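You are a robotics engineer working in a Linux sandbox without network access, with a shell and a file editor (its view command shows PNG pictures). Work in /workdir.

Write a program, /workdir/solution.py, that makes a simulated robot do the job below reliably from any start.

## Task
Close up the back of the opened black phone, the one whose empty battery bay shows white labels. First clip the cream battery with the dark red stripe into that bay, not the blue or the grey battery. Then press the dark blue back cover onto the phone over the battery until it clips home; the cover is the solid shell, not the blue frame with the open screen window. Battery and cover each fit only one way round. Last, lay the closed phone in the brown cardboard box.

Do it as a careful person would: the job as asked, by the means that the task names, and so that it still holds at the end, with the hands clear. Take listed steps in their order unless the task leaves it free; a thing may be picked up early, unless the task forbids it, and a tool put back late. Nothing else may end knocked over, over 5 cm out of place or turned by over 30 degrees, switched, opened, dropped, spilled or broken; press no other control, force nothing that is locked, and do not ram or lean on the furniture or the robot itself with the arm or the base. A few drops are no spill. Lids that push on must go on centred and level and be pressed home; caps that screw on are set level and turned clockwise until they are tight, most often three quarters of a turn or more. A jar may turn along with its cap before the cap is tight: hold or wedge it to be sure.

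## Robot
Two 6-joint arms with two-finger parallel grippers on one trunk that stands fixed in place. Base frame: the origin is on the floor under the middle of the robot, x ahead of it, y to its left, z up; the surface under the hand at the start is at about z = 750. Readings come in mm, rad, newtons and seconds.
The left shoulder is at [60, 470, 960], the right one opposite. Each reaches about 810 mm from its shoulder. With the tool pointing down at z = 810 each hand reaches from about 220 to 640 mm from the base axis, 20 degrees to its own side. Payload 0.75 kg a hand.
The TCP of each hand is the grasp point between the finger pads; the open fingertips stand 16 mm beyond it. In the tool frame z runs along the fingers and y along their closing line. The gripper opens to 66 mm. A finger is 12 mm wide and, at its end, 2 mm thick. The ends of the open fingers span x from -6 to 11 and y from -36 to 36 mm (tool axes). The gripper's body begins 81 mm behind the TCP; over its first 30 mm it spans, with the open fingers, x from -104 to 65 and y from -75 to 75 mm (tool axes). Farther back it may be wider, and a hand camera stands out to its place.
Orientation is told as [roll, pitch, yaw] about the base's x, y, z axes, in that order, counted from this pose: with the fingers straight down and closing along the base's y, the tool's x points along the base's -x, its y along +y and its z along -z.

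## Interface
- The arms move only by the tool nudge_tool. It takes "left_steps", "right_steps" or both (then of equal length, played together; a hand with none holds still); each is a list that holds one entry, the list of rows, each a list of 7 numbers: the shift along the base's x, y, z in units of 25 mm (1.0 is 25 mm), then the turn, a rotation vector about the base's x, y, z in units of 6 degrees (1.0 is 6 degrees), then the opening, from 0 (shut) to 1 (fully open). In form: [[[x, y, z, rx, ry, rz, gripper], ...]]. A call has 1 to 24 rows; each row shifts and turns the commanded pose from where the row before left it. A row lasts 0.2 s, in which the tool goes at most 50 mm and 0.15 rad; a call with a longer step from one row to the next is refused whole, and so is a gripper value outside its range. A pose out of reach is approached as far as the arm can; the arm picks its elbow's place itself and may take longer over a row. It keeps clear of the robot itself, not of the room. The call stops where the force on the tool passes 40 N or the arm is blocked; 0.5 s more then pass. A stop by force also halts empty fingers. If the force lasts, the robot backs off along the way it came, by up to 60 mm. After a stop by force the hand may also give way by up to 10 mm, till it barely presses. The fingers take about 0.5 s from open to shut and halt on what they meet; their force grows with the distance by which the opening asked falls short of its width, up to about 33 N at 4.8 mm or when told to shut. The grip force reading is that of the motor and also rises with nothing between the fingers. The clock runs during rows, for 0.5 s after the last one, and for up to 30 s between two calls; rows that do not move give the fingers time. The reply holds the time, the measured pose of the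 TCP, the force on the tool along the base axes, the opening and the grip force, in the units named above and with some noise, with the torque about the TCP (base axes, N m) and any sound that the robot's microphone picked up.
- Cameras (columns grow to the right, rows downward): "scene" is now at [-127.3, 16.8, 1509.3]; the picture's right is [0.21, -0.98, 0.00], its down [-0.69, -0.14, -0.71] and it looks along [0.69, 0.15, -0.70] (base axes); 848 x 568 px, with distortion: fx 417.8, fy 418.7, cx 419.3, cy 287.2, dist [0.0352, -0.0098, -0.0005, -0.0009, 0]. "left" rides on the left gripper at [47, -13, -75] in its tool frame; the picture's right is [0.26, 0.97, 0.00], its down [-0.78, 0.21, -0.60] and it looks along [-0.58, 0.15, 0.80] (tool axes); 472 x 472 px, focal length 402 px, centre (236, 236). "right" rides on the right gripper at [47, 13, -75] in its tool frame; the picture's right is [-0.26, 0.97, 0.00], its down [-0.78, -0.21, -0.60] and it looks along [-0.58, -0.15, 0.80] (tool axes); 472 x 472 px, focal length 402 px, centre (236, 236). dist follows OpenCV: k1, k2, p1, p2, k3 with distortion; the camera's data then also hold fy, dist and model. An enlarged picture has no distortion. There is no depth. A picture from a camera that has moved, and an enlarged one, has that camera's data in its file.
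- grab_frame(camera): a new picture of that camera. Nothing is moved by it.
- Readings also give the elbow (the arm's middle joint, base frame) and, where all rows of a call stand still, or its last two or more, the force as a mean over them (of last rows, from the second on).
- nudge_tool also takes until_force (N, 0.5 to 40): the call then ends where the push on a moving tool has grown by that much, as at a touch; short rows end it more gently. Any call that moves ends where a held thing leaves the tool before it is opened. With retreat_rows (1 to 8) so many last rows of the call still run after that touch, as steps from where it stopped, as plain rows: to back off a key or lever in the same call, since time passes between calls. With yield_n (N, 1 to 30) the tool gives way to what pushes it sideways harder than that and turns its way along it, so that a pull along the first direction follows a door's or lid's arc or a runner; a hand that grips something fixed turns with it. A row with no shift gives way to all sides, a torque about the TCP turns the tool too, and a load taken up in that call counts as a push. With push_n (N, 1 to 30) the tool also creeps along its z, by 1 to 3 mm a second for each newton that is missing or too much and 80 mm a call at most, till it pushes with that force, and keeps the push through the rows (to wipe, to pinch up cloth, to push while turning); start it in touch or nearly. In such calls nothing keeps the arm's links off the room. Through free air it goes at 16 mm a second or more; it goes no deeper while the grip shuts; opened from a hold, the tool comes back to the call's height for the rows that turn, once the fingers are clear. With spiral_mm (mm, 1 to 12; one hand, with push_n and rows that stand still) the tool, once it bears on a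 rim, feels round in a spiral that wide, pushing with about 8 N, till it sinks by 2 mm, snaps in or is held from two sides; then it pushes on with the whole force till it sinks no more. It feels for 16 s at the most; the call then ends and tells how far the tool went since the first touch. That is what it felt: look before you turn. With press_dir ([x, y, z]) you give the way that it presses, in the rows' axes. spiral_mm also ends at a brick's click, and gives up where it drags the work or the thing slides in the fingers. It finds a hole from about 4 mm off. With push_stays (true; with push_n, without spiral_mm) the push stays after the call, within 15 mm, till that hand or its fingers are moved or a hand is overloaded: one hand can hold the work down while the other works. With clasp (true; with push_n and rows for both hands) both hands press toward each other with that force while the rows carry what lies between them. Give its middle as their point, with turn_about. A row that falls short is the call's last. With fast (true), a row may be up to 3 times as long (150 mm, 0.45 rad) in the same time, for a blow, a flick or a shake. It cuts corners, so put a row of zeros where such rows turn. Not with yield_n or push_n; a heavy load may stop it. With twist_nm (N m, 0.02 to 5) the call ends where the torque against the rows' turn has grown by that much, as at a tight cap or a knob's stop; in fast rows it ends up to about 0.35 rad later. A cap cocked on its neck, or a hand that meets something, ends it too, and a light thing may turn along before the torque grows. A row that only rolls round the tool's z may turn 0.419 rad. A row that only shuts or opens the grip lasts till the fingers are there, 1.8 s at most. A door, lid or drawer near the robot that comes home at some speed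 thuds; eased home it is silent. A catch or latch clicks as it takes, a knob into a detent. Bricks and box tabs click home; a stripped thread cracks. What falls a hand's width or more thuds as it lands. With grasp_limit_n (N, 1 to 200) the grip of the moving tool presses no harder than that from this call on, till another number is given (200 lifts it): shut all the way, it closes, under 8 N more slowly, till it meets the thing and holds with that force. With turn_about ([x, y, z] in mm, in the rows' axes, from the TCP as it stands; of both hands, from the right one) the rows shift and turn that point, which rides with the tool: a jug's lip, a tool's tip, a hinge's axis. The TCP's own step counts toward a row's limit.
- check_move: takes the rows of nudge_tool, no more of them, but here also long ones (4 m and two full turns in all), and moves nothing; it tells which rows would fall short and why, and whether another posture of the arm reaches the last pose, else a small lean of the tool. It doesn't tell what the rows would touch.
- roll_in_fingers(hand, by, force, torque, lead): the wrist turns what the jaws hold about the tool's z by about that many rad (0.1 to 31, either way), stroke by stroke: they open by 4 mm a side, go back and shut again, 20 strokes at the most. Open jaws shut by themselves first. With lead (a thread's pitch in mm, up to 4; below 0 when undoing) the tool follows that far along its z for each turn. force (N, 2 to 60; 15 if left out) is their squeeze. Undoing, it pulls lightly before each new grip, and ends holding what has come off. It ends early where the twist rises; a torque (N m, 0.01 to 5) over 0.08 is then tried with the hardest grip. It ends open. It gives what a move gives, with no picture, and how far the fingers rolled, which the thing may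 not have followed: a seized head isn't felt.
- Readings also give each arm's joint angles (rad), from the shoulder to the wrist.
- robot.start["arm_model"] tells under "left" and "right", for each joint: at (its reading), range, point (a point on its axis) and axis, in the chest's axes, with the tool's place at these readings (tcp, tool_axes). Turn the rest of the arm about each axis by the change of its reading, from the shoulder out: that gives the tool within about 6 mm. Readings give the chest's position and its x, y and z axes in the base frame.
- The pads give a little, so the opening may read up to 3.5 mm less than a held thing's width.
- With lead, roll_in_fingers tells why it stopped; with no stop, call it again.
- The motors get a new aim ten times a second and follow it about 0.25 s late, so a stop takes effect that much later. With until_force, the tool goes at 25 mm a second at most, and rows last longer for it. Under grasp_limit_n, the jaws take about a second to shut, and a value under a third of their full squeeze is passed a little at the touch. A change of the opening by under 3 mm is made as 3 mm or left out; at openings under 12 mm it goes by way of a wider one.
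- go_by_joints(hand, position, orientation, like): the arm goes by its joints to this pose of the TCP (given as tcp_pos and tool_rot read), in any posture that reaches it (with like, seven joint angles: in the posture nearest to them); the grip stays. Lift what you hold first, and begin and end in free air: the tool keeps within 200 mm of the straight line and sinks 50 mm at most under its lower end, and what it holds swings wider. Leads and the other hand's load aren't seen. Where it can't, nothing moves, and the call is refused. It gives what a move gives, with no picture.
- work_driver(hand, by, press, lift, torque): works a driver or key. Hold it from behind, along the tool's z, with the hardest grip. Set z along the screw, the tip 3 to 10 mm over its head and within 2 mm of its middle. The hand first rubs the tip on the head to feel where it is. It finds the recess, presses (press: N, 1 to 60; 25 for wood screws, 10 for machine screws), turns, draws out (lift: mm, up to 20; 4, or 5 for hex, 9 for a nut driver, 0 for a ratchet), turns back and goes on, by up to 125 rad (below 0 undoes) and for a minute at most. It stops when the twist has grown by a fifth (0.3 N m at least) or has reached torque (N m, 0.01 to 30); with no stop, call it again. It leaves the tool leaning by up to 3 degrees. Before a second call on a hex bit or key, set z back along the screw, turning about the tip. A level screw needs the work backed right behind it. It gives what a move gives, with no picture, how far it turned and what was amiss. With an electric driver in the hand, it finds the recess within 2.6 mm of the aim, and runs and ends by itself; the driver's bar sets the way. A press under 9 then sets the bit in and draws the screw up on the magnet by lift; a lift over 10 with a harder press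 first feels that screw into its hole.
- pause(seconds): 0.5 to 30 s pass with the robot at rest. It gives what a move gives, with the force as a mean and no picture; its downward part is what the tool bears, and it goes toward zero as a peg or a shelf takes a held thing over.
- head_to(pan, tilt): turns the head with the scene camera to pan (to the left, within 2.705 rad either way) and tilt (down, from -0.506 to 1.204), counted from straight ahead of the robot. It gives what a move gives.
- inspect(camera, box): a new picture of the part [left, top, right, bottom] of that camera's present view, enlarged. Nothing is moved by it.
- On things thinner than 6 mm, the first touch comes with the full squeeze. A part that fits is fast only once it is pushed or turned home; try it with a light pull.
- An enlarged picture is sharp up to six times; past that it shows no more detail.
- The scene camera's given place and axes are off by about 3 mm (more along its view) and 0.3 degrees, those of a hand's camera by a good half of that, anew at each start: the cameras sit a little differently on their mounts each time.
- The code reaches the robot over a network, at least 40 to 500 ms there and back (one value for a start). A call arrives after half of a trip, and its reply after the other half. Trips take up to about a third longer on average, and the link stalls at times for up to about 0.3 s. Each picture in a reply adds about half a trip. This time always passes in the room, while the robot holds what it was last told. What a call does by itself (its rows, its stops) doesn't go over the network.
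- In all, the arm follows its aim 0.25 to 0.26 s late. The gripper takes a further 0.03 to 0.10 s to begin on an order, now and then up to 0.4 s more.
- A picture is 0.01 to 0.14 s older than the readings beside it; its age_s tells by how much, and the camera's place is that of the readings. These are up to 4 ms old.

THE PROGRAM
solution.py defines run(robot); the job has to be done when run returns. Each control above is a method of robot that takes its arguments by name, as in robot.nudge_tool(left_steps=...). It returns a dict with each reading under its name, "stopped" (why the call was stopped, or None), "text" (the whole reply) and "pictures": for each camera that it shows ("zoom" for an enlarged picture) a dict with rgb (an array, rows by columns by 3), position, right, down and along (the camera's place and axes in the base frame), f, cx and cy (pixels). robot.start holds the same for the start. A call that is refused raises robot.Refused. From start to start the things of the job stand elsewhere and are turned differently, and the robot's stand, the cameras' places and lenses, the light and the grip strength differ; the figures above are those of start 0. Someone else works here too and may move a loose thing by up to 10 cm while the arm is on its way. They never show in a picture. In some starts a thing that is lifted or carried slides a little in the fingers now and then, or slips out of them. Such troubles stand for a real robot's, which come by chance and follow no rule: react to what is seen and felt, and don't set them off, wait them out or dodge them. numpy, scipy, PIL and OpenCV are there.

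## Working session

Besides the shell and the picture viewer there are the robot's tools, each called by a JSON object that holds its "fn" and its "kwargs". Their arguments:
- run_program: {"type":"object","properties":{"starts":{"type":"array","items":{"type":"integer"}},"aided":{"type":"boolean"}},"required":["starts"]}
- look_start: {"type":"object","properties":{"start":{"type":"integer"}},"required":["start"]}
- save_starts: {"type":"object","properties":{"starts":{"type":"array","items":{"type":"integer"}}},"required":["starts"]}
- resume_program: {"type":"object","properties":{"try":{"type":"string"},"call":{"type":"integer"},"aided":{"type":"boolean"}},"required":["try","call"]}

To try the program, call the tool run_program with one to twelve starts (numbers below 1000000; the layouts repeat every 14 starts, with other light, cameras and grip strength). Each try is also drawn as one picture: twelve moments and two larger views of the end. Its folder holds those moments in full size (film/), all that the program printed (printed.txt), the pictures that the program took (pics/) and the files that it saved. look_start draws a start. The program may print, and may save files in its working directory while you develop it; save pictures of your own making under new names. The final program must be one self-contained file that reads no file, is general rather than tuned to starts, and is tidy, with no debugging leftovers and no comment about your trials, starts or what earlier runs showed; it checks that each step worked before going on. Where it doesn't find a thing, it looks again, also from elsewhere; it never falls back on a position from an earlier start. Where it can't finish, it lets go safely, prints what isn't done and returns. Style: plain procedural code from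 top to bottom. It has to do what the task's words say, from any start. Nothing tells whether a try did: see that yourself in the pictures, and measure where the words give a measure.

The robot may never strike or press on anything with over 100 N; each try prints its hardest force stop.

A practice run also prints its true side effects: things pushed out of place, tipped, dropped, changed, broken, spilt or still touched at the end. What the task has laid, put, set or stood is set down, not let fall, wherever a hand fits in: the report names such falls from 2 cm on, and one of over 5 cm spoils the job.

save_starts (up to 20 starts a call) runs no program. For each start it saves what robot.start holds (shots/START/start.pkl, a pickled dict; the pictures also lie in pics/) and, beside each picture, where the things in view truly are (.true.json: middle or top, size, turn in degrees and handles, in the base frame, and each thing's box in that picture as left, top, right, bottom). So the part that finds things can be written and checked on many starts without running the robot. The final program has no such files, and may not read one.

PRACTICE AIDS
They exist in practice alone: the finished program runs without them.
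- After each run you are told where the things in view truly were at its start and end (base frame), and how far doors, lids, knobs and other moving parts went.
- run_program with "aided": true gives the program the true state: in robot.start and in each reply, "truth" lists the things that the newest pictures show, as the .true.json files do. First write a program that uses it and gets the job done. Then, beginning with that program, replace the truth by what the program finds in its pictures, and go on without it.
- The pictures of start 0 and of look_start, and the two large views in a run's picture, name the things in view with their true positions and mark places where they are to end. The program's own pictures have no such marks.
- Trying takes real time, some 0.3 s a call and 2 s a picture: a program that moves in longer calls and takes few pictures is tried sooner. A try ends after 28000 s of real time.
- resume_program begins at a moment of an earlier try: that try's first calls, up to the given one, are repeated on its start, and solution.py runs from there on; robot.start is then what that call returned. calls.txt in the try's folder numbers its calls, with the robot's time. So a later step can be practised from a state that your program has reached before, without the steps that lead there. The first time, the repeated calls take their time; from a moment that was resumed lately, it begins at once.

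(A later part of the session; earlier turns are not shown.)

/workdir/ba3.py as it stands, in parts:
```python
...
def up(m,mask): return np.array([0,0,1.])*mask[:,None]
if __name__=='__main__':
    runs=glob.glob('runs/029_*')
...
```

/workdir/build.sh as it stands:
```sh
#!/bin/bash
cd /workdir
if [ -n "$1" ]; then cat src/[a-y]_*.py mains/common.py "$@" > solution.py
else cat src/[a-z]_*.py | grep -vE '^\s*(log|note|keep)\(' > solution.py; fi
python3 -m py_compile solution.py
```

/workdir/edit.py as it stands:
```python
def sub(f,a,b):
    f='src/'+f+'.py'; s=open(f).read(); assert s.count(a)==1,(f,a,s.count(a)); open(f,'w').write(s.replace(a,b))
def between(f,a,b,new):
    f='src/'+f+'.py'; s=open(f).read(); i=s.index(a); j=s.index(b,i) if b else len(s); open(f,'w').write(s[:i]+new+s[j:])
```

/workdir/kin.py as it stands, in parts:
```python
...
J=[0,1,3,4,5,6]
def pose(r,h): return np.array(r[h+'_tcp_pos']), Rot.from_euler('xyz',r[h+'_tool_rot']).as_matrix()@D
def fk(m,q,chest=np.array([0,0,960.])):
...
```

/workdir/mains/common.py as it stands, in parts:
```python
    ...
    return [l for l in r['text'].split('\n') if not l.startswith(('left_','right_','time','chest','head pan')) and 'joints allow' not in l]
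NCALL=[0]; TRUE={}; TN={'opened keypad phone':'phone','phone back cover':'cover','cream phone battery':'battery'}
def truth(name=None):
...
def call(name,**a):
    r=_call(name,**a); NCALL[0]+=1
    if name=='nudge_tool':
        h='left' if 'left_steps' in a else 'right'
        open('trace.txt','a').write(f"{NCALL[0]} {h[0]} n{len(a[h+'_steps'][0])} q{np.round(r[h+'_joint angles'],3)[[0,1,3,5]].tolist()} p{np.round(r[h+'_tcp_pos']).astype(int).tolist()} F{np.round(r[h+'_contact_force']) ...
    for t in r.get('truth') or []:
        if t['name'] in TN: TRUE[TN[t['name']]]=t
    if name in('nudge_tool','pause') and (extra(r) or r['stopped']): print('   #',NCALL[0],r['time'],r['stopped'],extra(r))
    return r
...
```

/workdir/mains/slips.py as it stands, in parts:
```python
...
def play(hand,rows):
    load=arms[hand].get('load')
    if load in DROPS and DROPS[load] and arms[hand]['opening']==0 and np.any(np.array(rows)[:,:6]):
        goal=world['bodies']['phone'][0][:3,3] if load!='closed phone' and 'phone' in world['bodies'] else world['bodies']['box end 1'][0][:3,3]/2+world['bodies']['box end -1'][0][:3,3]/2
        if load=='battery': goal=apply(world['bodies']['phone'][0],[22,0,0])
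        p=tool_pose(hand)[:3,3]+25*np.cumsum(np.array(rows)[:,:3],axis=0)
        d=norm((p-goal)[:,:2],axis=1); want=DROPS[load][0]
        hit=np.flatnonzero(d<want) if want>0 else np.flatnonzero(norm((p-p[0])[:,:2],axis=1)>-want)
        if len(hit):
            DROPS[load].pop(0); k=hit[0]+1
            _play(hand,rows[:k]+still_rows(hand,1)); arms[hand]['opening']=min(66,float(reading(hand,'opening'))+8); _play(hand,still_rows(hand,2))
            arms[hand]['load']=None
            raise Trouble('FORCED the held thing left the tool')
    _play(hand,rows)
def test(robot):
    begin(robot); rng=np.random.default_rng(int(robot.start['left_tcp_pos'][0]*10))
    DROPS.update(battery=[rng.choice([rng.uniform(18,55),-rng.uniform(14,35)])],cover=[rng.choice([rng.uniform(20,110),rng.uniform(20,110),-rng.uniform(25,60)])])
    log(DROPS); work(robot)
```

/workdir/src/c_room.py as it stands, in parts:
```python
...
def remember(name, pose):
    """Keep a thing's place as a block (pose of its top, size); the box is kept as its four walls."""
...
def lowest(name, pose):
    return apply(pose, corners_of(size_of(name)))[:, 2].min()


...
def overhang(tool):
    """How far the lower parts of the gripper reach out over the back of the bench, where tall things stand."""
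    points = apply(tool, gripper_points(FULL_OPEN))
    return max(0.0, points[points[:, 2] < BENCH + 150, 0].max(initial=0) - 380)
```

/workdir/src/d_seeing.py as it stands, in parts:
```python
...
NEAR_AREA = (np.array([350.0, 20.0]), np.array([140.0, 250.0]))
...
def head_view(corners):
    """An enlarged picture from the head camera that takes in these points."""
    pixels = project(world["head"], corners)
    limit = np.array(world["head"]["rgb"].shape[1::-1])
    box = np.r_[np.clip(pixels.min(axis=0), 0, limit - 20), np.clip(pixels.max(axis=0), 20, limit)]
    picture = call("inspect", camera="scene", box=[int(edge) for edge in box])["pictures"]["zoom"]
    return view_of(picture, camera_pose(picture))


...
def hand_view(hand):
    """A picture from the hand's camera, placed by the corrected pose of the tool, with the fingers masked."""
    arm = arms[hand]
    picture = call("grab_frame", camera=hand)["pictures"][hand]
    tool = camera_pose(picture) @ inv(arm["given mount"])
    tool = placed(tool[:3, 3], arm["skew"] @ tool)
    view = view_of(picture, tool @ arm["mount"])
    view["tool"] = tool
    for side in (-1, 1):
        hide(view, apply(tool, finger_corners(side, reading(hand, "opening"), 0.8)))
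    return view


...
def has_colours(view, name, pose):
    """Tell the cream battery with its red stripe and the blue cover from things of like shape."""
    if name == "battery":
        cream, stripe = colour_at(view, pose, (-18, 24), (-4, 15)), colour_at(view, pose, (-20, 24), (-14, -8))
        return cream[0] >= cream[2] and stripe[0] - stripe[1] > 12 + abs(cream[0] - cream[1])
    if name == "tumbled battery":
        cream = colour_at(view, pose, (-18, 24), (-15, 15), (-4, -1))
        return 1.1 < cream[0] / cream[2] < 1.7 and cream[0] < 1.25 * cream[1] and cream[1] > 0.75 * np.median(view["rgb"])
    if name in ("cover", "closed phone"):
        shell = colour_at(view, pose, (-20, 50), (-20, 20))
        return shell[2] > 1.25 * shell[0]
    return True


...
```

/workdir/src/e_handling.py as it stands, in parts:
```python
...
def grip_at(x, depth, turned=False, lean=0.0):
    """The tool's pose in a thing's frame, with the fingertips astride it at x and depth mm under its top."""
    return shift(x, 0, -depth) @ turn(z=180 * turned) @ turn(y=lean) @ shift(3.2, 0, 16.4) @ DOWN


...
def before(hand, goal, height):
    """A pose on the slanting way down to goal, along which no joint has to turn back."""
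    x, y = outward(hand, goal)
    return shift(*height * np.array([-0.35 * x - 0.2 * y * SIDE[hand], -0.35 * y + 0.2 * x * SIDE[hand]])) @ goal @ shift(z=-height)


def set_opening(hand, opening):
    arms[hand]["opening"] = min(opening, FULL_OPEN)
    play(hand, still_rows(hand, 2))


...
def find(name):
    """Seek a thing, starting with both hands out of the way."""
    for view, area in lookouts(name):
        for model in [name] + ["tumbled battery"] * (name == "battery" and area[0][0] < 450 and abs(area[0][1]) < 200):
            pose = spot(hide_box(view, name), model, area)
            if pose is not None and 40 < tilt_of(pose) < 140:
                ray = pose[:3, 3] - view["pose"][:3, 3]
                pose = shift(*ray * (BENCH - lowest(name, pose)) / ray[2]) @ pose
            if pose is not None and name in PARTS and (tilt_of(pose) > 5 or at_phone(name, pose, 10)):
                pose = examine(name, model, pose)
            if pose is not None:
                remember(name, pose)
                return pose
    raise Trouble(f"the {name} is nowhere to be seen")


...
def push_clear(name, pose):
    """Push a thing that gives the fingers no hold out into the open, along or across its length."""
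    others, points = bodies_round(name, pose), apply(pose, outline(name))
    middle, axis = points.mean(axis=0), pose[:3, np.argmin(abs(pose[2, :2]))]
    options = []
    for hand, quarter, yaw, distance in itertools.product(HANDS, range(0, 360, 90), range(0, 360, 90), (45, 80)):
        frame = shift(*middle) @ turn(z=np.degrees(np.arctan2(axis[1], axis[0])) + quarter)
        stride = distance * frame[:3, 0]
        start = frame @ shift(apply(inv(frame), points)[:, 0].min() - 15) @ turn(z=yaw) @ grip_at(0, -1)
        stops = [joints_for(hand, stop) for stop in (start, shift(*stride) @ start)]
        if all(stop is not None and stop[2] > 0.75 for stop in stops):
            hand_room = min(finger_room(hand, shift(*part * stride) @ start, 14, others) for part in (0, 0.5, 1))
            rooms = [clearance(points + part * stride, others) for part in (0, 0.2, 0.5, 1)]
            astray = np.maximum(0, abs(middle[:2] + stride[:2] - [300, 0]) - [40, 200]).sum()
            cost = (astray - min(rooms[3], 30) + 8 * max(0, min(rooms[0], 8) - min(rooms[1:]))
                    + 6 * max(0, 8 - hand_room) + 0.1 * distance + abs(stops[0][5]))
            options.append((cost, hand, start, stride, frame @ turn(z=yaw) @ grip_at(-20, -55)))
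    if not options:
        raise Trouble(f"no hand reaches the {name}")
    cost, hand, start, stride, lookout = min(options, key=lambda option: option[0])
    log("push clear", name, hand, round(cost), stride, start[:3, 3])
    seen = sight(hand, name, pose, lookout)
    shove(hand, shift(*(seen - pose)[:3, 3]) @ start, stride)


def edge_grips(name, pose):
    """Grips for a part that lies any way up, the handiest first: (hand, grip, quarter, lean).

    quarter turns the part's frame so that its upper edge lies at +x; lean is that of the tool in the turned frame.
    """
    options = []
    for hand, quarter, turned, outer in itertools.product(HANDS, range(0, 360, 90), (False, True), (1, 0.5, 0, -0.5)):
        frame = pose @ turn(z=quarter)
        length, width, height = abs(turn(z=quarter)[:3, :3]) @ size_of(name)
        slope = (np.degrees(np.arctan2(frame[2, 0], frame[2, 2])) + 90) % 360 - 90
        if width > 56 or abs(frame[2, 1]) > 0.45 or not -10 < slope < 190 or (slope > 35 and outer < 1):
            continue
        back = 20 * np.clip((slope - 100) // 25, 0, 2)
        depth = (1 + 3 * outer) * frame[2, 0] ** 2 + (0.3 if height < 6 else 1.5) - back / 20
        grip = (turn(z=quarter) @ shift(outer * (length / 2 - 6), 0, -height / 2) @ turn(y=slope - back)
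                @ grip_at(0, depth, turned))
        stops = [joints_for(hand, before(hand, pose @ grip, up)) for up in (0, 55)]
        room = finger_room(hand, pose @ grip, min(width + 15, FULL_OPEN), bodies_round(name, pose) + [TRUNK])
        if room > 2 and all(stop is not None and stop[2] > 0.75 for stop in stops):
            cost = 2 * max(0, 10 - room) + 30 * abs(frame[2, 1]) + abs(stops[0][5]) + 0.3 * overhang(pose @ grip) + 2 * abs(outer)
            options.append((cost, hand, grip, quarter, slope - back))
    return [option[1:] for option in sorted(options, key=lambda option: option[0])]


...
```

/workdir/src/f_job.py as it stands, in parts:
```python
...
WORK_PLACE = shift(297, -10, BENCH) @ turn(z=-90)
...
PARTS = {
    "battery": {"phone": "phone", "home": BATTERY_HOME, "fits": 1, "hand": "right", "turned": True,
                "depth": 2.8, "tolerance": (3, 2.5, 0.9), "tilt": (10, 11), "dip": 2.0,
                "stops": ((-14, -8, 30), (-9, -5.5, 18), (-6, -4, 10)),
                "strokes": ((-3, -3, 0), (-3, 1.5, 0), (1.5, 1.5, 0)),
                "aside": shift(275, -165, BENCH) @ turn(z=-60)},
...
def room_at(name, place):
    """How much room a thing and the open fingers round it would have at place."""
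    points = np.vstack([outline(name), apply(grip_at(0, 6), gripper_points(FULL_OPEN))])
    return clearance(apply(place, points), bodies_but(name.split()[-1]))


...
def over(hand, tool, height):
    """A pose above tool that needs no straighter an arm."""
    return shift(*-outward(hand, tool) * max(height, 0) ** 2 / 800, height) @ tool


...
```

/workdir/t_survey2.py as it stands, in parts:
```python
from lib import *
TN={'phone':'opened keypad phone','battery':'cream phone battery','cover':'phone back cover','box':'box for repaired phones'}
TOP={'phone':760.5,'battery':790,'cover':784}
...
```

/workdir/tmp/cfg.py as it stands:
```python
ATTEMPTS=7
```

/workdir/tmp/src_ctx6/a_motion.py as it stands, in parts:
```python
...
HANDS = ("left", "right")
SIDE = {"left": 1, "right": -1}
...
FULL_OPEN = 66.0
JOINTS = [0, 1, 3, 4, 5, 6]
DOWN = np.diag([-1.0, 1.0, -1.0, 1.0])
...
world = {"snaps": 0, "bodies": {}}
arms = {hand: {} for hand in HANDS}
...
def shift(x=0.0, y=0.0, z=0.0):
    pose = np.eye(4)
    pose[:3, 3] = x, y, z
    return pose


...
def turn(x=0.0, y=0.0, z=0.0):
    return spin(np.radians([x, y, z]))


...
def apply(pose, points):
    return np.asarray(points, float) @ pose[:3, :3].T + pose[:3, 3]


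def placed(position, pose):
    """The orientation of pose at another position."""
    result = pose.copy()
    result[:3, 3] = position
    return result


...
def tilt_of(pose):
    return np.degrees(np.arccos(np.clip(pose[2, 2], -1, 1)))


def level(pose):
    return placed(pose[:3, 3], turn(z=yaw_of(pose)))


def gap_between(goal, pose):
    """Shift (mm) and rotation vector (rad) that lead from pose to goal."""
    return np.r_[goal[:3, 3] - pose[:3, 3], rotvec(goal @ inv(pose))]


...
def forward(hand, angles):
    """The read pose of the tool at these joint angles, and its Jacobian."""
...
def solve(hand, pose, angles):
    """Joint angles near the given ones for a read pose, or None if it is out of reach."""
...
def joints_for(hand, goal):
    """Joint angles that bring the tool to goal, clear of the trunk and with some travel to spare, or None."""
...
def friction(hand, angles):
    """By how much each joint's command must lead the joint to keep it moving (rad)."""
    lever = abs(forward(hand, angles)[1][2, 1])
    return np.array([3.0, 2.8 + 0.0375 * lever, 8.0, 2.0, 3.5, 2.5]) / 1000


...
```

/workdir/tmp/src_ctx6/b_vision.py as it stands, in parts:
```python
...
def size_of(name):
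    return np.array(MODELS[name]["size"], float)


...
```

```bash
cd /workdir && cat > /tmp/e.py <<'EOF'
from edit import *
sub('e_handling','''        for model in [name] + ["tumbled battery"] * (name == "battery" and area[0][0] < 450 and abs(area[0][1]) < 200):
''','''        near = np.all(abs(area[0] - NEAR_AREA[0]) < NEAR_AREA[1])
        for model in (name, "tumbled battery") if name == "battery" and near else (name,):
''')
EOF
PYTHONPATH=. python3 /tmp/e.py; cat > mock.py <<'EOF'
"""python3 mock.py layout [thing x y yaw roll pitch]  : offline smoke test of solution logic with perfect vision"""
import sys,glob,json,pickle,types,numpy as np,time
src=''.join(open(f).read() for f in sorted(glob.glob('/workdir/src/[a-z]_*.py')))
def trial(layout,over=None,verbose=False):
    G={}; exec(src,G); g=types.SimpleNamespace(**G); shift,turn,inv,norm=g.shift,g.turn,g.inv,g.norm
    start=pickle.load(open(f'shots/{layout}/start.pkl','rb')); T={}
    for f in glob.glob(f'shots/{layout}/pics/*.true.json'):
        j=json.load(open(f))
        for t in (j if isinstance(j,list) else j.get('things',j.get('truth'))):
            if 'centre' in t: T[t['name']]=t
    T.setdefault('box for repaired phones',{'centre':[581,-29,780],'yaw':102})
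    P={k:shift(*T[n]['centre'][:2],z)@turn(z=T[n]['yaw']-90) for k,n,z in (('phone','opened keypad phone',760.5),('battery','cream phone battery',790),('cover','phone back cover',784),('box','box for repaired phones',810))}
    S={'held':None,'clip':set(),'calls':0,'minelbow':9,'log':[]}
    def key(name): return 'cover' if name=='closed phone' else name.split()[-1]
    class R:
        class Refused(Exception): pass
        def __init__(s):
            s.start=start; s.q={h:np.array(start[h+'_joint angles'])[g.JOINTS] for h in g.HANDS}; s.c={h:s.q[h].copy() for h in g.HANDS}; s.o={h:66. for h in g.HANDS}
        def tool(s,h): return g.forward(h,s.q[h])[0]
        def rep(s,**k):
            r={'stopped':None,**k}; S['calls']+=1
            for h in g.HANDS:
                t=s.tool(h); r[h+'_tcp_pos']=t[:3,3]; r[h+'_tool_rot']=g.Rotation.from_matrix((t@g.DOWN)[:3,:3]).as_euler('xyz'); r[h+'_opening']=s.o[h]
                r[h+'_joint angles']=np.insert(s.q[h],2,0); r[h+'_contact_force']=[0,0,30.]; r[h+'_elbow']=[140,400*g.SIDE[h],1240]
            return r
        def pic(s,c):
            p=dict(start['pictures'][c])
            if c!='scene':
                m=s.tool(c)@g.arms[c]['given mount']; p.update(position=m[:3,3],right=m[:3,0],down=m[:3,1],along=m[:3,2])
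            return p
        def grab_frame(s,camera): return s.rep(pictures={camera:s.pic(camera)})
        def inspect(s,camera,box): return s.rep(pictures={'zoom':s.pic('scene')})
        def head_to(s,**k): return s.rep()
        def nudge_tool(s,**k):
            h='left' if 'left_steps' in k else 'right'; heard=''
            for row in k[h+'_steps'][0]:
                assert norm(row[:3])<=2.001 and norm(row[3:6])*np.pi/30<=0.1501 and 0<=row[6]<=1,row
                c=g.forward(h,s.c[h])[0]; c=g.placed(c[:3,3]+25*np.array(row[:3]),g.turn(*6*np.array(row[3:6]))@c)
                q=g.solve(h,c,s.c[h]); assert q is not None,'IK'
                s.c[h]=q; w=g.friction(h,q); s.q[h]=np.clip(s.q[h],q-w,q+w); t=s.tool(h); S['minelbow']=min(S['minelbow'],s.q[h][2])
                if S['held'] and S['held'][0]==h:
                    for n,rel in S['held'][1].items(): P[n]=t@rel
                    if 'cover' in S['clip'] and P['cover'][0,3]>440 and g.lowest('closed phone',P['cover'])<752:
                        new=g.level(P['cover'])@inv(P['cover'])
                        for n in S['held'][1]: P[n]=new@P[n]; S['held'][1][n]=inv(t)@P[n]
                    if row[6]>0:
                        n=S['held'][2]; new=g.level(P[n])
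                        if n!='phone' and 'cover' not in S['clip'] and norm((P['phone']@g.PARTS[n]['home']-new)[:2,3])<10: new=P['phone']@g.PARTS[n]['home']
                        else: new[2,3]=750+(12 if 'cover' in S['clip'] else g.size_of(n)[2])
                        d=new@inv(P[n])
                        for m in S['held'][1]: P[m]=d@P[m]
                        S['held']=None
                    else: continue
                s.o[h]=66*row[6]
                if row[6]==0 and g.arms[h]['load']:
                    n=key(g.arms[h]['load']); group={n}|(S['clip']|{'phone'} if n=='phone' or n in S['clip'] else set())
                    S['held']=(h,{m:inv(t)@P[m] for m in group},n); s.o[h]=g.arms[h]['width']-1
                for n in ('battery','cover'):
                    if abs(s.o[h]-14)<1 and n not in S['clip'] and norm((P['phone']@g.PARTS[n]['home']-P[n])[:3,3])<1 and norm(t[:3,3]-P[n][:3,3])<20: S['clip'].add(n); heard='snap'
            return s.rep(heard=heard)
    def spot(v,n,area):
        if over and n==over[0] and not S.get('done') and 'box end 1' in g.world['bodies']:
            S['done']=1; p=shift(*over[1:3],0)@turn(z=over[3])@turn(y=over[5])@turn(x=over[4]); P[n]=shift(z=750-g.lowest(n,p))@p
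            P['phone'],old=shift(297,-10,760.5)@turn(z=-90),P['phone']; g.remember('phone',P['phone'])
            if 'battery' in S['clip']: P['battery']=P['phone']@inv(old)@P['battery']
        p=P[key(n)]
        if n=='battery' and g.tilt_of(p)>40: return None
        return p.copy() if np.all(abs(p[:2,3]-area[0])<area[1]) else None
    def shove(h,st,stride):
        _shove(h,st,stride); n=over[0]; P[n]=g.level(shift(*stride)@P[n]); P[n][2,3]=750+g.size_of(n)[2]
    _shove=G['shove']
    G.update(spot=spot,shove=shove,locate=lambda v,n,*a:(P[key(n)].copy(),{'body':1}),fit=lambda v,n,*a:(P[key(n)].copy(),{'body':1}),calibrate=lambda h:True,
      has_colours=lambda v,n,p:n!='battery' or (p[:3,2]@P[n][:3,2]>0 and g.apply(inv(p),v['pose'][:3,3])[2]>0),
      log=lambda *a:S['log'].append(' '.join(map(str,a))),note=lambda *a,**k:None,keep=lambda *a,**k:None,truth=lambda *a:'',true_pose=lambda n:'',off_plan=lambda *a:'',
      desc=lambda p:str(p[:3,3].round()),ATTEMPTS=2,print=lambda *a:S['log'].append('!! '+' '.join(map(str,a))))
    G['run'](R())
    L=[l[:110] for l in S['log'] if verbose or l.startswith(('!!','swing','push','laying')+(('lay out',) if over else ()))]
    print(layout,over or '',S['calls'],'elbow',round(S['minelbow'],2),' | '.join(L).replace('  ',' '),flush=True)
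if __name__=='__main__':
    np.set_printoptions(suppress=True,precision=1)
    for a in sys.argv[1:]:
        v=a.split(','); trial(int(v[0]),(v[1],*map(float,v[2:])) if len(v)>1 else None)
EOF
time python3 mock.py 0 1 2 3 4 5 6 > tmp/m1.txt 2>&1 & python3 mock.py 7 8 9 10 11 12 13 > tmp/m2.txt 2>&1; wait; cat tmp/m1.txt tmp/m2.txt | cut -c1-250
```

```text
0  563 elbow 0.78 !! Trouble while trying to clip the battery into the phone: the battery and the phone still lie awkwardly | !! Trouble while trying to clip the battery into the phone: the battery and the phone still lie awkwardly | !! Not done: cli
1  561 elbow 0.93 !! Trouble while trying to clip the battery into the phone: the battery and the phone still lie awkwardly | !! Trouble while trying to clip the battery into the phone: the battery and the phone still lie awkwardly | !! Not done: cli
2  562 elbow 1.23 !! Trouble while trying to clip the battery into the phone: the battery and the phone still lie awkwardly | !! Trouble while trying to clip the battery into the phone: the battery and the phone still lie awkwardly | !! Not done: cli
3  561 elbow 1.07 !! Trouble while trying to clip the battery into the phone: the battery and the phone still lie awkwardly | !! Trouble while trying to clip the battery into the phone: the battery and the phone still lie awkwardly | !! Not done: cli
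4  561 elbow 1.17 !! Trouble while trying to clip the battery into the phone: the battery and the phone still lie awkwardly | !! Trouble while trying to clip the battery into the phone: the battery and the phone still lie awkwardly | !! Not done: cli
5  561 elbow 1.03 !! Trouble while trying to clip the battery into the phone: the battery and the phone still lie awkwardly | !! Trouble while trying to clip the battery into the phone: the battery and the phone still lie awkwardly | !! Not done: cli
6  561 elbow 1.09 !! Trouble while trying to clip the battery into the phone: the battery and the phone still lie awkwardly | !! Trouble while trying to clip the battery into the phone: the battery and the phone still lie awkwardly | !! Not done: cli
7  562 elbow 1.15 !! Trouble while trying to clip the battery into the phone: the battery and the phone still lie awkwardly | !! Trouble while trying to clip the battery into the phone: the battery and the phone still lie awkwardly | !! Not done: cli
8  562 elbow 1.22 !! Trouble while trying to clip the battery into the phone: the battery and the phone still lie awkwardly | !! Trouble while trying to clip the battery into the phone: the battery and the phone still lie awkwardly | !! Not done: cli
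9  561 elbow 1.18 !! Trouble while trying to clip the battery into the phone: the battery and the phone still lie awkwardly | !! Trouble while trying to clip the battery into the phone: the battery and the phone still lie awkwardly | !! Not done: cli
10  562 elbow 1.16 !! Trouble while trying to clip the battery into the phone: the battery and the phone still lie awkwardly | !! Trouble while trying to clip the battery into the phone: the battery and the phone still lie awkwardly | !! Not done: cl
11  562 elbow 1.03 !! Trouble while trying to clip the battery into the phone: the battery and the phone still lie awkwardly | !! Trouble while trying to clip the battery into the phone: the battery and the phone still lie awkwardly | !! Not done: cl
12  565 elbow 0.73 !! Trouble while trying to clip the battery into the phone: the battery and the phone still lie awkwardly | !! Trouble while trying to clip the battery into the phone: the battery and the phone still lie awkwardly | !! Not done: cl
13  351 elbow 0.97 !! Trouble while trying to clip the battery into the phone: the right arm cannot reach [257. -40. 673.] | !! Trouble while trying to clip the battery into the phone: the battery and the phone still lie awkwardly | !! Not done: clip
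real	2m41.744s
user	2m40.502s
sys	0m0.303s
```

```bash
cd /workdir && python3 -c "
import mock,numpy as np
np.set_printoptions(suppress=True,precision=1)
mock.src=mock.src.replace('    offset = gap_between(phone, WORK_PLACE)\n','    offset = gap_between(phone, WORK_PLACE); log(offset, room_at(\"phone\", phone))\n')
mock.trial(3,None,True)" | cut -c1-900
```

```text
3  561 elbow 1.07 [16. 27. 10.5 0.  0.  1.1] 42.29478530081454 | lay out phone right [292.  0. 760.5] [-3.2 0. 10.4] | miss [0. 0. 0.] | press [ 0. 0. 30.] [291.4  0.5 769.4] | press [ 0. 0. 30.] [290.7 -1. 764.9] | press [ 0. 0. 30.] [289.9 -2.5 760.4] | press [ 0. 0. 30.] [289.2 -4.1 756. ] | press [ 0. 0. 30.] [288.4 -5.6 751.6] | press [ 0. 0. 30.] [287.4 -7.7 746.8] | press [ 0. 0. 30.] [286.1 -10.3 741.8] | press [ 0. 0. 30.] [284.9 -12.8 736.8] | press [ 0. 0. 30.] [283.6 -15.4 731.9] | press [ 0. 0. 30.] [282.3 -18. 727.1] | press [ 0. 0. 30.] [281. -20.6 722.4] | press [ 0. 0. 30.] [279.8 -23.2 717.7] | press [ 0. 0. 30.] [278.5 -25.9 713.1] | press [ 0. 0. 30.] [277.2 -28.5 708.5] | press [ 0. 0. 30.] [275.8 -31.2 704.1] | press [ 0. 0. 30.] [274.5 -33.8 699.7] | press [ 0. 0. 30.] [273.2 -36.5 695.3] | press [ 0. 0. 30.] [271.9 -39.2 691. ] | press [ 0. 0. 30.] [270.6 -41.9 68
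```

```bash
cd /workdir && sed -i "s/G.update(spot=spot,/G.update(press=lambda h,m:g.play(h,g.still_rows(h,1)),spot=spot,/; s/norm(t\[:3,3\]-P\[n\]\[:3,3\])<20/norm(t[:3,3]-P[n][:3,3])<21/" mock.py && (python3 mock.py 0 1 2 3 4 5 6 > tmp/m1.txt 2>&1 & python3 mock.py 7 8 9 10 11 12 13 > tmp/m2.txt 2>&1; wait); cat tmp/m1.txt tmp/m2.txt | cut -c1-200
```

```text
0  165 elbow 0.78 laying left [ 8.  3. -47.] 0 [0.817, 1.076, 0.827, -0.384, 0.964, -2.151] | !! Done.
1  163 elbow 0.88 laying left [-19.  0. -47.] 15 [0.732, 1.072, 0.874, -0.472, 0.822, -2.181] | !! Done.
2  164 elbow 0.86 laying right [ 16. -3. -47.] 0 [0.842, 1.079, 0.861, -0.554, 0.96, -1.886] | !! Done.
3  163 elbow 0.88 laying right [-19. -0. -47.] 15 [0.801, 1.057, 0.906, -0.4, 0.742, -2.371] | !! Done.
4  163 elbow 0.84 laying left [-19.  0. -47.] 15 [0.947, 1.09, 0.838, -0.464, 0.838, -2.195] | !! Done.
5  162 elbow 0.92 laying right [-18.  8. -46.] 15 [0.799, 1.004, 0.929, -0.205, 0.995, -2.382] | !! Done.
6  163 elbow 0.88 laying right [ 19.  0. -47.] 15 [0.814, 1.057, 0.905, -0.399, 0.742, -2.372] | !! Done.
7  166 elbow 0.84 laying left [-16. -4. -39.] 0 [0.868, 1.085, 0.842, -0.572, 0.875, -2.01] | !! Done.
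8  163 elbow 0.89 laying right [-16.  4. -47.] 0 [0.821, 1.081, 0.878, -0.588, 0.85, -1.983] | !! Done.
9  163 elbow 0.88 laying right [ 19. -0. -47.] 15 [0.811, 1.031, 0.936, -0.251, 0.727, -2.634] | !! Done.
10  164 elbow 0.86 laying left [ 8.  3. -47.] 0 [0.832, 1.069, 0.86, -0.45, 0.917, -2.094] | !! Done.
11  165 elbow 0.83 laying right [ 19. -0. -47.] 15 [0.55, 1.082, 0.833, 0.384, 0.863, 2.294] | !! Done.
12  167 elbow 0.73 laying right [-11.  8. -47.] 0 [0.908, 1.097, 0.824, -0.462, 0.846, -2.194] | !! Done.
13  167 elbow 0.91 laying left [ 11.  8. -47.] 0 [0.941, 1.044, 0.91, -0.468, 0.907, -2.046] | !! Done.
```

```bash
cd /workdir && (python3 mock.py 3,battery,344,-63,3,-90,0 3,battery,262,-50,-87,21,0 3,battery,335,-50,-87,-21,0 3,battery,280,-170,-60,180,0 3,battery,350,-138,0,60,0 3,battery,297,-88,-90,0,12 11,battery,400,-115,0,90,0 > tmp/m1.txt 2>&1 & python3 mock.py 3,cover,262,40,-86,10,0 3,cover,332,20,-86,-10,0 3,cover,226,160,-88,0,0 3,cover,350,100,0,32,0 3,cover,285,150,0,0,-20 3,cover,270,170,-70,180,0 1,cover,400,150,0,32,0 > tmp/m2.txt 2>&1; wait); cat tmp/m1.txt tmp/m2.txt | sed 's/| laying[^|]*//' | cut -c1-330
```

```text
3 ('battery', 344.0, -63.0, 3.0, -90.0, 0.0) 175 elbow 0.91 swing right [ -0. -23.  1.] [ 257. -172. 767.] 8 | !! Done.
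3 ('battery', 262.0, -50.0, -87.0, 21.0, 0.0) 172 elbow 0.91 swing right [ 0. 3. 14.] [ 265. -180. 755.] 8 | !! Done.
3 ('battery', 335.0, -50.0, -87.0, -21.0, 0.0) 172 elbow 0.91 swing right [-3. 0. 14.] [ 290. -180. 755.] 8 | !! Done.
3 ('battery', 280.0, -170.0, -60.0, 180.0, 0.0) 170 elbow 0.91 swing right [ 35.  0. -14.] [ 290. -154. 777.] 5 | !! Done.
3 ('battery', 350.0, -138.0, 0.0, 60.0, 0.0) 171 elbow 0.91 swing right [ 0. 24. 1.] [ 263. -183. 762.] 8 | !! Done.
3 ('battery', 297.0, -88.0, -90.0, 0.0, 12.0) 171 elbow 0.91 swing right [-0. -8. 14.] [ 290. -180. 755.] 8 | !! Done.
11 ('battery', 400.0, -115.0, 0.0, 90.0, 0.0) 172 elbow 0.83 swing right [ 0. 23. -6.] [ 269. -175. 767.] 8 | !! Done.
3 ('cover', 262.0, 40.0, -86.0, 10.0, 0.0) 186 elbow 0.88 lay out phone right [292.  0. 760.5] [-3.2 0. 10.4] | lay out cover left [260. 200. 757.] [-25.4  0.  11.4] | !! Done.
3 ('cover', 332.0, 20.0, -86.0, -10.0, 0.0) 186 elbow 0.88 lay out phone right [292.  0. 760.5] [-3.2 0. 10.4] | lay out cover left [260. 200. 757.] [-43.7  0.  11.4] | !! Done.
3 ('cover', 226.0, 160.0, -88.0, 0.0, 0.0) 224 elbow 0.88 lay out phone right [292.  0. 760.5] [-3.2 0. 10.4] | push clear cover left 16 [-1.6 45.  0. ] [231.8 85.7 767.4] | push clear cover left 9 [ 1.6 -45.  0. ] [225. 279.5 767.4] | push clear cover left 16 [-1.6 45.  0. ] [231.8 85.7 767.4] | push clear cover left 9 [ 1.6 -4
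3 ('cover', 350.0, 100.0, 0.0, 32.0, 0.0) 177 elbow 0.88 lay out phone right [292.  0. 760.5] [-3.2 0. 10.4] | push clear cover left 8 [-45.  0.  0.] [424.5 100.5 781. ] | !! Done.
3 ('cover', 285.0, 150.0, 0.0, 0.0, -20.0) 186 elbow 0.88 lay out phone right [292.  0. 760.5] [-3.2 0. 10.4] | lay out cover left [260. 200. 757.] [ 3.2 0. 11.4] | !! Done.
3 ('cover', 270.0, 170.0, -70.0, 180.0, 0.0) 177 elbow 0.88 lay out phone right [292.  0. 760.5] [-3.2 0. 10.4] | push clear cover left 0 [-15.4 42.3  0. ] [296.6 97. 774.4] | !! Done.
1 ('cover', 400.0, 150.0, 0.0, 32.0, 0.0) 178 elbow 0.88 lay out phone left [292. -10. 760.5] [ 3.2 0. 10.4] | push clear cover left 11 [-80.  0.  0.] [474.5 150.5 781. ] | !! Done.
```

```bash
cd /workdir && cat > /tmp/e.py <<'EOF'
from edit import *
sub('e_handling','''    for hand, quarter, yaw, distance in itertools.product(HANDS, range(0, 360, 90), range(0, 360, 90), (45, 80)):''','''    for hand, quarter, yaw, lean, distance in itertools.product(HANDS, QUARTERS, QUARTERS, (0, 25), (45, 80)):''')
sub('e_handling','''.min() - 15) @ turn(z=yaw) @ grip_at(0, -1)''','''.min() - 15) @ turn(y=lean) @ turn(z=yaw) @ grip_at(0, -1 - lean / 8)''')
sub('e_handling','''+ 0.1 * distance + abs(stops[0][5]))''','''+ 0.1 * distance + 0.3 * lean + 0.1 * overhang(start) + abs(stops[0][5]))''')
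sub('e_handling','''frame @ turn(z=yaw) @ grip_at(-20, -55)))''','''shift(z=20) @ before(hand, start, 50)))''')
sub('e_handling','''itertools.product(HANDS, range(0, 360, 90), (False, True), (1, 0.5, 0, -0.5))''','''itertools.product(HANDS, QUARTERS, (False, True), (1, 0.5, 0, -0.5))''')
sub('a_motion','''JOINTS = [''','''QUARTERS = (0, 90, 180, 270)
JOINTS = [''')
EOF
PYTHONPATH=. python3 /tmp/e.py; sed -n '/^def push_clear/,/^def edge_grips/p' src/e_handling.py; python3 mock.py 3,cover,226,160,-88,0,0 | cut -c1-400
```

```text
def push_clear(name, pose):
    """Push a thing that gives the fingers no hold out into the open, along or across its length."""
    others, points = bodies_round(name, pose), apply(pose, outline(name))
    middle, axis = points.mean(axis=0), pose[:3, np.argmin(abs(pose[2, :2]))]
    options = []
    for hand, quarter, yaw, lean, distance in itertools.product(HANDS, QUARTERS, QUARTERS, (0, 25), (45, 80)):
        frame = shift(*middle) @ turn(z=np.degrees(np.arctan2(axis[1], axis[0])) + quarter)
        stride = distance * frame[:3, 0]
        start = frame @ shift(apply(inv(frame), points)[:, 0].min() - 15) @ turn(y=lean) @ turn(z=yaw) @ grip_at(0, -1 - lean / 8)
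        stops = [joints_for(hand, stop) for stop in (start, shift(*stride) @ start)]
        if all(stop is not None and stop[2] > 0.75 for stop in stops):
            hand_room = min(finger_room(hand, shift(*part * stride) @ start, 14, others) for part in (0, 0.5, 1))
            rooms = [clearance(points + part * stride, others) for part in (0, 0.2, 0.5, 1)]
            astray = np.maximum(0, abs(middle[:2] + stride[:2] - [300, 0]) - [40, 200]).sum()
            cost = (astray - min(rooms[3], 30) + 8 * max(0, min(rooms[0], 8) - min(rooms[1:]))
                    + 6 * max(0, 8 - hand_room) + 0.1 * distance + 0.3 * lean + 0.1 * overhang(start) + abs(stops[0][5]))
            options.append((cost, hand, start, stride, shift(z=20) @ before(hand, start, 50)))
    if not options:
        raise Trouble(f"no hand reaches the {name}")
    cost, hand, start, stride, lookout = min(options, key=lambda option: option[0])
    log("push clear", name, hand, round(cost), stride, start[:3, 3])
    seen = sight(hand, name, pose, lookout)
    shove(hand, shift(*(seen - pose)[:3, 3]) @ start, stride)


def edge_grips(name, pose):
3 ('cover', 226.0, 160.0, -88.0, 0.0, 0.0) 175 elbow 0.88 lay out phone right [292.  0. 760.5] [-3.2 0. 10.4] | push clear cover left -10 [45.  1.6 0. ] [196.8 159. 767.2] | laying right [-19. -0. -47.] 15 [0.801, 1.057, 0.906, -0.4, 0.742, -2.371] | !! Done.
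```

```bash
cd /workdir && cat > /tmp/e.py <<'EOF'
from edit import *
sub('e_handling','''        stops = [joints_for(hand, stop) for stop in (start, shift(*stride) @ start)]
''','''        lookout = frame @ turn(z=yaw) @ grip_at(-25, -70)
        stops = [joints_for(hand, stop) for stop in (start, shift(*stride) @ start, lookout)]
''')
sub('e_handling','shift(z=20) @ before(hand, start, 50)))','lookout))')
EOF
PYTHONPATH=. python3 /tmp/e.py; python3 mock.py 3,cover,226,160,-88,0,0 | cut -c1-300;  ./build.sh mains/slips.py tmp/cfg.py
```

```text
3 ('cover', 226.0, 160.0, -88.0, 0.0, 0.0) 175 elbow 0.88 lay out phone right [292.  0. 760.5] [-3.2 0. 10.4] | push clear cover left -10 [45.  1.6 0. ] [196.8 159. 767.2] | laying right [-19. -0. -47.] 15 [0.801, 1.057, 0.906, -0.4, 0.742, -2.371] | !! Done.
```

{"fn": "run_program", "kwargs": {"starts": [29,33,35,41], "aided": true}}

```text
start 29: the program ran to its end; ended at 1863 s after 668 calls; force stops 0; side effects: battery tipped; picture: runs/045_start29/film.png
truly, at the start (base frame, mm): opened keypad phone middle [285.0, 116.0, 756.0], turned 105.0 degrees; box for repaired phones top [615.0, 85.0, 752.0], turned 90.0 degrees; cream phone battery middle [400.0, -50.0, 788.0], turned 90.0 degrees; small transformer middle [404.0, -51.0, 767.0], turned 90.0 degrees; phone back cover middle [400.0, 200.0, 781.0], turned 90.0 degrees; hot air station plug middle [510.0, 400.0, 783.0], turned 90.0 degrees; hot air heat knob middle [469.0, -202.0, 808.0], turned to -0.0 degrees (shut -120.0, open 120.0); solder wire spool middle [416.0, 200.0, 763.0], turned 90.0 degrees; hot air switch middle [474.0, -245.0, 807.0], turned to 12.0 degrees (shut 12.0, open -12.0); grey phone battery middle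 [545.0, 250.0, 753.0], turned 172.0 degrees; hot air station middle [545.0, -216.0, 817.0], turned -90.0 degrees; charging hub plug middle [510.0, 497.0, 783.0], turned 90.0 degrees; hot air station flex middle [513.0, 168.0, 757.0]; hot air handpiece middle [584.0, -138.0, 795.0], turned -180.0 degrees; blue phone battery middle [605.0, 225.0, 753.0], turned -160.0 degrees; hot air cradle middle [593.0, -138.0, 780.0], turned 90.0 degrees
truly, at the end (base frame, mm): opened keypad phone middle [295.0, 20.0, 756.0], turned -1.0 degrees; box for repaired phones top [615.0, 85.0, 752.0], turned 90.0 degrees; phone back cover middle [400.0, 200.0, 781.0], turned 90.0 degrees; hot air switch middle [474.0, -245.0, 807.0], turned to 12.0 degrees (shut 12.0, open -12.0); green flux lid middle [330.0, 530.0, 771.0], turned 90.0 degrees; solder wire spool middle [416.0, 200.0, 763.0], turned 90.0 degrees; flux jar middle [330.0, 530.0, 762.0], turned 90.0 degrees; hot air heat knob middle [469.0, -202.0, 808.0], turned to -0.0 degrees (shut -120.0, open 120.0); hot air station plug middle [510.0, 400.0, 783.0], turned 90.0 degrees; hot air station middle [545.0, -216.0, 817.0], turned -90.0 degrees; charging hub plug middle [510.0, 497.0, 783.0], turned 90.0 degrees; small transformer middle [405.0, -51.0, 767.0], turned 90.0 degrees; grey phone battery middle [545.0, 250.0, 753.0], turned 172.0 degrees; hot air station flex middle [513.0, 168.0, 757.0]; cream phone battery middle [351.0, -23.0, 753.0], turned 47.0 degrees; parts tray middle [330.0, 650.0, 759.0], turned 90.0 degrees
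truly, parts that move: hot air heat knob turns from -120 (shut) to 120 (open) degrees: -0 at the start, -0 to -0 on the way, -0 at the end; hot air switch turns from 12 (shut) to -12 (open) degrees: 12 at the start, 12 to 12 on the way, 12 at the end

start 33: the program ran to its end; ended at 661 s after 359 calls; force stops 0; side effects: spool was pushed out of place; picture: runs/045_start33/film.png
truly, at the start (base frame, mm): opened keypad phone middle [358.0, -4.0, 756.0], turned 58.0 degrees; box for repaired phones top [532.0, -66.0, 752.0], turned 85.0 degrees; phone back cover middle [350.0, 100.0, 781.0], turned 90.0 degrees; solder wire spool middle [366.0, 100.0, 763.0], turned 90.0 degrees; cream phone battery middle [350.0, -150.0, 788.0], turned 90.0 degrees; hot air station flex middle [463.0, 68.0, 757.0]; small transformer middle [354.0, -151.0, 767.0], turned 90.0 degrees; hot air heat knob middle [419.0, -302.0, 808.0], turned to -0.0 degrees (shut -120.0, open 120.0); grey phone battery middle [495.0, 150.0, 753.0], turned 172.0 degrees; hot air station plug middle [460.0, 300.0, 783.0], turned 90.0 degrees; hot air switch middle [424.0, -345.0, 807.0], turned to 12.0 degrees (shut 12.0, open -12.0); hot air station middle [495.0, -316.0, 817.0], turned -90.0 degrees; blue phone battery middle [555.0, 125.0, 753.0], turned -160.0 degrees; hot air handpiece middle [534.0, -238.0, 795.0], turned -180.0 degrees; box for repaired phones middle [532.0, -66.0, 780.0], turned 85.0 degrees; charging hub plug middle [460.0, 397.0, 783.0], turned 90.0 degrees
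truly, at the end (base frame, mm): opened keypad phone middle [540.0, -75.0, 759.0], turned 89.0 degrees; box for repaired phones top [532.0, -66.0, 752.0], turned 85.0 degrees; green flux lid middle [280.0, 430.0, 771.0], turned 90.0 degrees; flux jar middle [280.0, 430.0, 762.0], turned 90.0 degrees; hot air heat knob middle [419.0, -302.0, 808.0], turned to -0.0 degrees (shut -120.0, open 120.0); hot air switch middle [424.0, -345.0, 807.0], turned to 12.0 degrees (shut 12.0, open -12.0); hot air station plug middle [460.0, 300.0, 783.0], turned 90.0 degrees; charging hub plug middle [460.0, 397.0, 783.0], turned 90.0 degrees; hot air station middle [495.0, -316.0, 817.0], turned -90.0 degrees; small transformer middle [354.0, -150.0, 767.0], turned 90.0 degrees; parts tray middle [280.0, 550.0, 759.0], turned 90.0 degrees; black phone charger middle [460.0, 494.0, 792.0], turned 90.0 degrees; solder wire spool middle [357.0, 110.0, 763.0], turned 129.0 degrees; hot air handpiece middle [534.0, -238.0, 795.0], turned -180.0 degrees; hot air cradle middle [543.0, -238.0, 780.0], turned 90.0 degrees; grey phone battery middle [495.0, 150.0, 753.0], turned 172.0 degrees
truly, parts that move: hot air heat knob turns from -120 (shut) to 120 (open) degrees: -0 at the start, -0 to -0 on the way, -0 at the end; hot air switch turns from 12 (shut) to -12 (open) degrees: 12 at the start, 12 to 12 on the way, 12 at the end

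start 35: the program ran to its end; ended at 1970 s after 659 calls; force stops 0; side effects: none; picture: runs/045_start35/film.png
truly, at the start (base frame, mm): opened keypad phone middle [319.0, 0.0, 756.0], turned -130.0 degrees; box for repaired phones top [554.0, 12.0, 752.0], turned -3.0 degrees; phone back cover middle [350.0, 150.0, 781.0], turned 90.0 degrees; cream phone battery middle [350.0, -100.0, 788.0], turned 90.0 degrees; hot air heat knob middle [419.0, -252.0, 808.0], turned to -0.0 degrees (shut -120.0, open 120.0); solder wire spool middle [366.0, 150.0, 763.0], turned 90.0 degrees; small transformer middle [354.0, -101.0, 767.0], turned 90.0 degrees; hot air switch middle [424.0, -295.0, 807.0], turned to 12.0 degrees (shut 12.0, open -12.0); hot air station middle [495.0, -266.0, 817.0], turned -90.0 degrees; hot air station flex middle [463.0, 118.0, 757.0]; grey phone battery middle [495.0, 200.0, 753.0], turned 172.0 degrees; hot air handpiece middle [534.0, -188.0, 795.0], turned -180.0 degrees; hot air station plug middle [460.0, 350.0, 783.0], turned 90.0 degrees; hot air cradle middle [543.0, -188.0, 780.0], turned 90.0 degrees; blue phone battery middle [555.0, 175.0, 753.0], turned -160.0 degrees; box for repaired phones middle [554.0, 12.0, 780.0], turned -3.0 degrees
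truly, at the end (base frame, mm): opened keypad phone middle [303.0, 3.0, 756.0], turned 1.0 degrees; box for repaired phones top [554.0, 12.0, 752.0], turned -3.0 degrees; hot air switch middle [425.0, -296.0, 807.0], turned to 12.0 degrees (shut 12.0, open -12.0); hot air heat knob middle [419.0, -253.0, 808.0], turned to -0.0 degrees (shut -120.0, open 120.0); green flux lid middle [280.0, 480.0, 771.0], turned 90.0 degrees; cream phone battery middle [274.0, -195.0, 753.0], turned 30.0 degrees; flux jar middle [280.0, 480.0, 762.0], turned 90.0 degrees; hot air station plug middle [460.0, 350.0, 783.0], turned 90.0 degrees; phone back cover middle [350.0, 150.0, 781.0], turned 90.0 degrees; hot air station middle [495.0, -267.0, 817.0], turned -90.0 degrees; solder wire spool middle [366.0, 150.0, 763.0], turned 90.0 degrees; charging hub plug middle [460.0, 447.0, 783.0], turned 90.0 degrees; small transformer middle [355.0, -101.0, 767.0], turned 90.0 degrees; parts tray middle [280.0, 600.0, 759.0], turned 90.0 degrees; grey phone battery middle [495.0, 200.0, 753.0], turned 172.0 degrees; hot air handpiece middle [534.0, -188.0, 795.0], turned -180.0 degrees
truly, parts that move: hot air heat knob turns from -120 (shut) to 120 (open) degrees: -0 at the start, -0 to -0 on the way, -0 at the end; hot air switch turns from 12 (shut) to -12 (open) degrees: 12 at the start, 12 to 12 on the way, 12 at the end

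start 41: the program ran to its end; ended at 1916 s after 1197 calls; force stops 0; side effects: none; picture: runs/045_start41/film.png
truly, at the start (base frame, mm): opened keypad phone middle [330.0, 14.0, 756.0], turned 89.0 degrees; box for repaired phones top [505.0, 11.0, 757.0], turned -87.0 degrees; phone back cover middle [350.0, 200.0, 781.0], turned 90.0 degrees; solder wire spool middle [366.0, 200.0, 763.0], turned 90.0 degrees; hot air station flex middle [465.0, 167.0, 760.0]; cream phone battery middle [350.0, -50.0, 788.0], turned 90.0 degrees; grey phone battery middle [495.0, 250.0, 753.0], turned 172.0 degrees; small transformer middle [354.0, -51.0, 767.0], turned 90.0 degrees; hot air station plug middle [460.0, 400.0, 783.0], turned 90.0 degrees; blue phone battery middle [555.0, 225.0, 753.0], turned -160.0 degrees; hot air heat knob middle [419.0, -202.0, 808.0], turned to -0.0 degrees (shut -120.0, open 120.0); box for repaired phones middle [506.0, 11.0, 785.0], turned -87.0 degrees; hot air switch middle [424.0, -245.0, 807.0], turned to 12.0 degrees (shut 12.0, open -12.0); cream socket adaptor middle [689.0, 283.0, 841.0], turned 80.0 degrees; hot air station middle [495.0, -216.0, 817.0], turned -90.0 degrees; charging hub plug middle [460.0, 497.0, 783.0], turned 90.0 degrees
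truly, at the end (base frame, mm): opened keypad phone middle [295.0, -8.0, 756.0], turned 0.0 degrees; box for repaired phones top [505.0, 11.0, 757.0], turned -87.0 degrees; phone back cover middle [350.0, 200.0, 781.0], turned 90.0 degrees; hot air switch middle [424.0, -245.0, 807.0], turned to 12.0 degrees (shut 12.0, open -12.0); solder wire spool middle [366.0, 200.0, 763.0], turned 90.0 degrees; hot air heat knob middle [419.0, -202.0, 808.0], turned to -0.0 degrees (shut -120.0, open 120.0); green flux lid middle [280.0, 530.0, 771.0], turned 90.0 degrees; hot air station plug middle [460.0, 400.0, 783.0], turned 90.0 degrees; flux jar middle [280.0, 530.0, 762.0], turned 90.0 degrees; hot air station middle [495.0, -216.0, 817.0], turned -90.0 degrees; charging hub plug middle [460.0, 497.0, 783.0], turned 90.0 degrees; small transformer middle [354.0, -86.0, 767.0], turned 90.0 degrees; grey phone battery middle [495.0, 250.0, 753.0], turned 172.0 degrees; hot air station flex middle [465.0, 167.0, 760.0]; black phone charger middle [460.0, 594.0, 792.0], turned 90.0 degrees; cream phone battery middle [352.0, -39.0, 753.0], turned 88.0 degrees
truly, parts that move: hot air heat knob turns from -120 (shut) to 120 (open) degrees: -0 at the start, -0 to -0 on the way, -0 at the end; hot air switch turns from 12 (shut) to -12 (open) degrees: 12 at the start, 12 to 12 on the way, 12 at the end
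```

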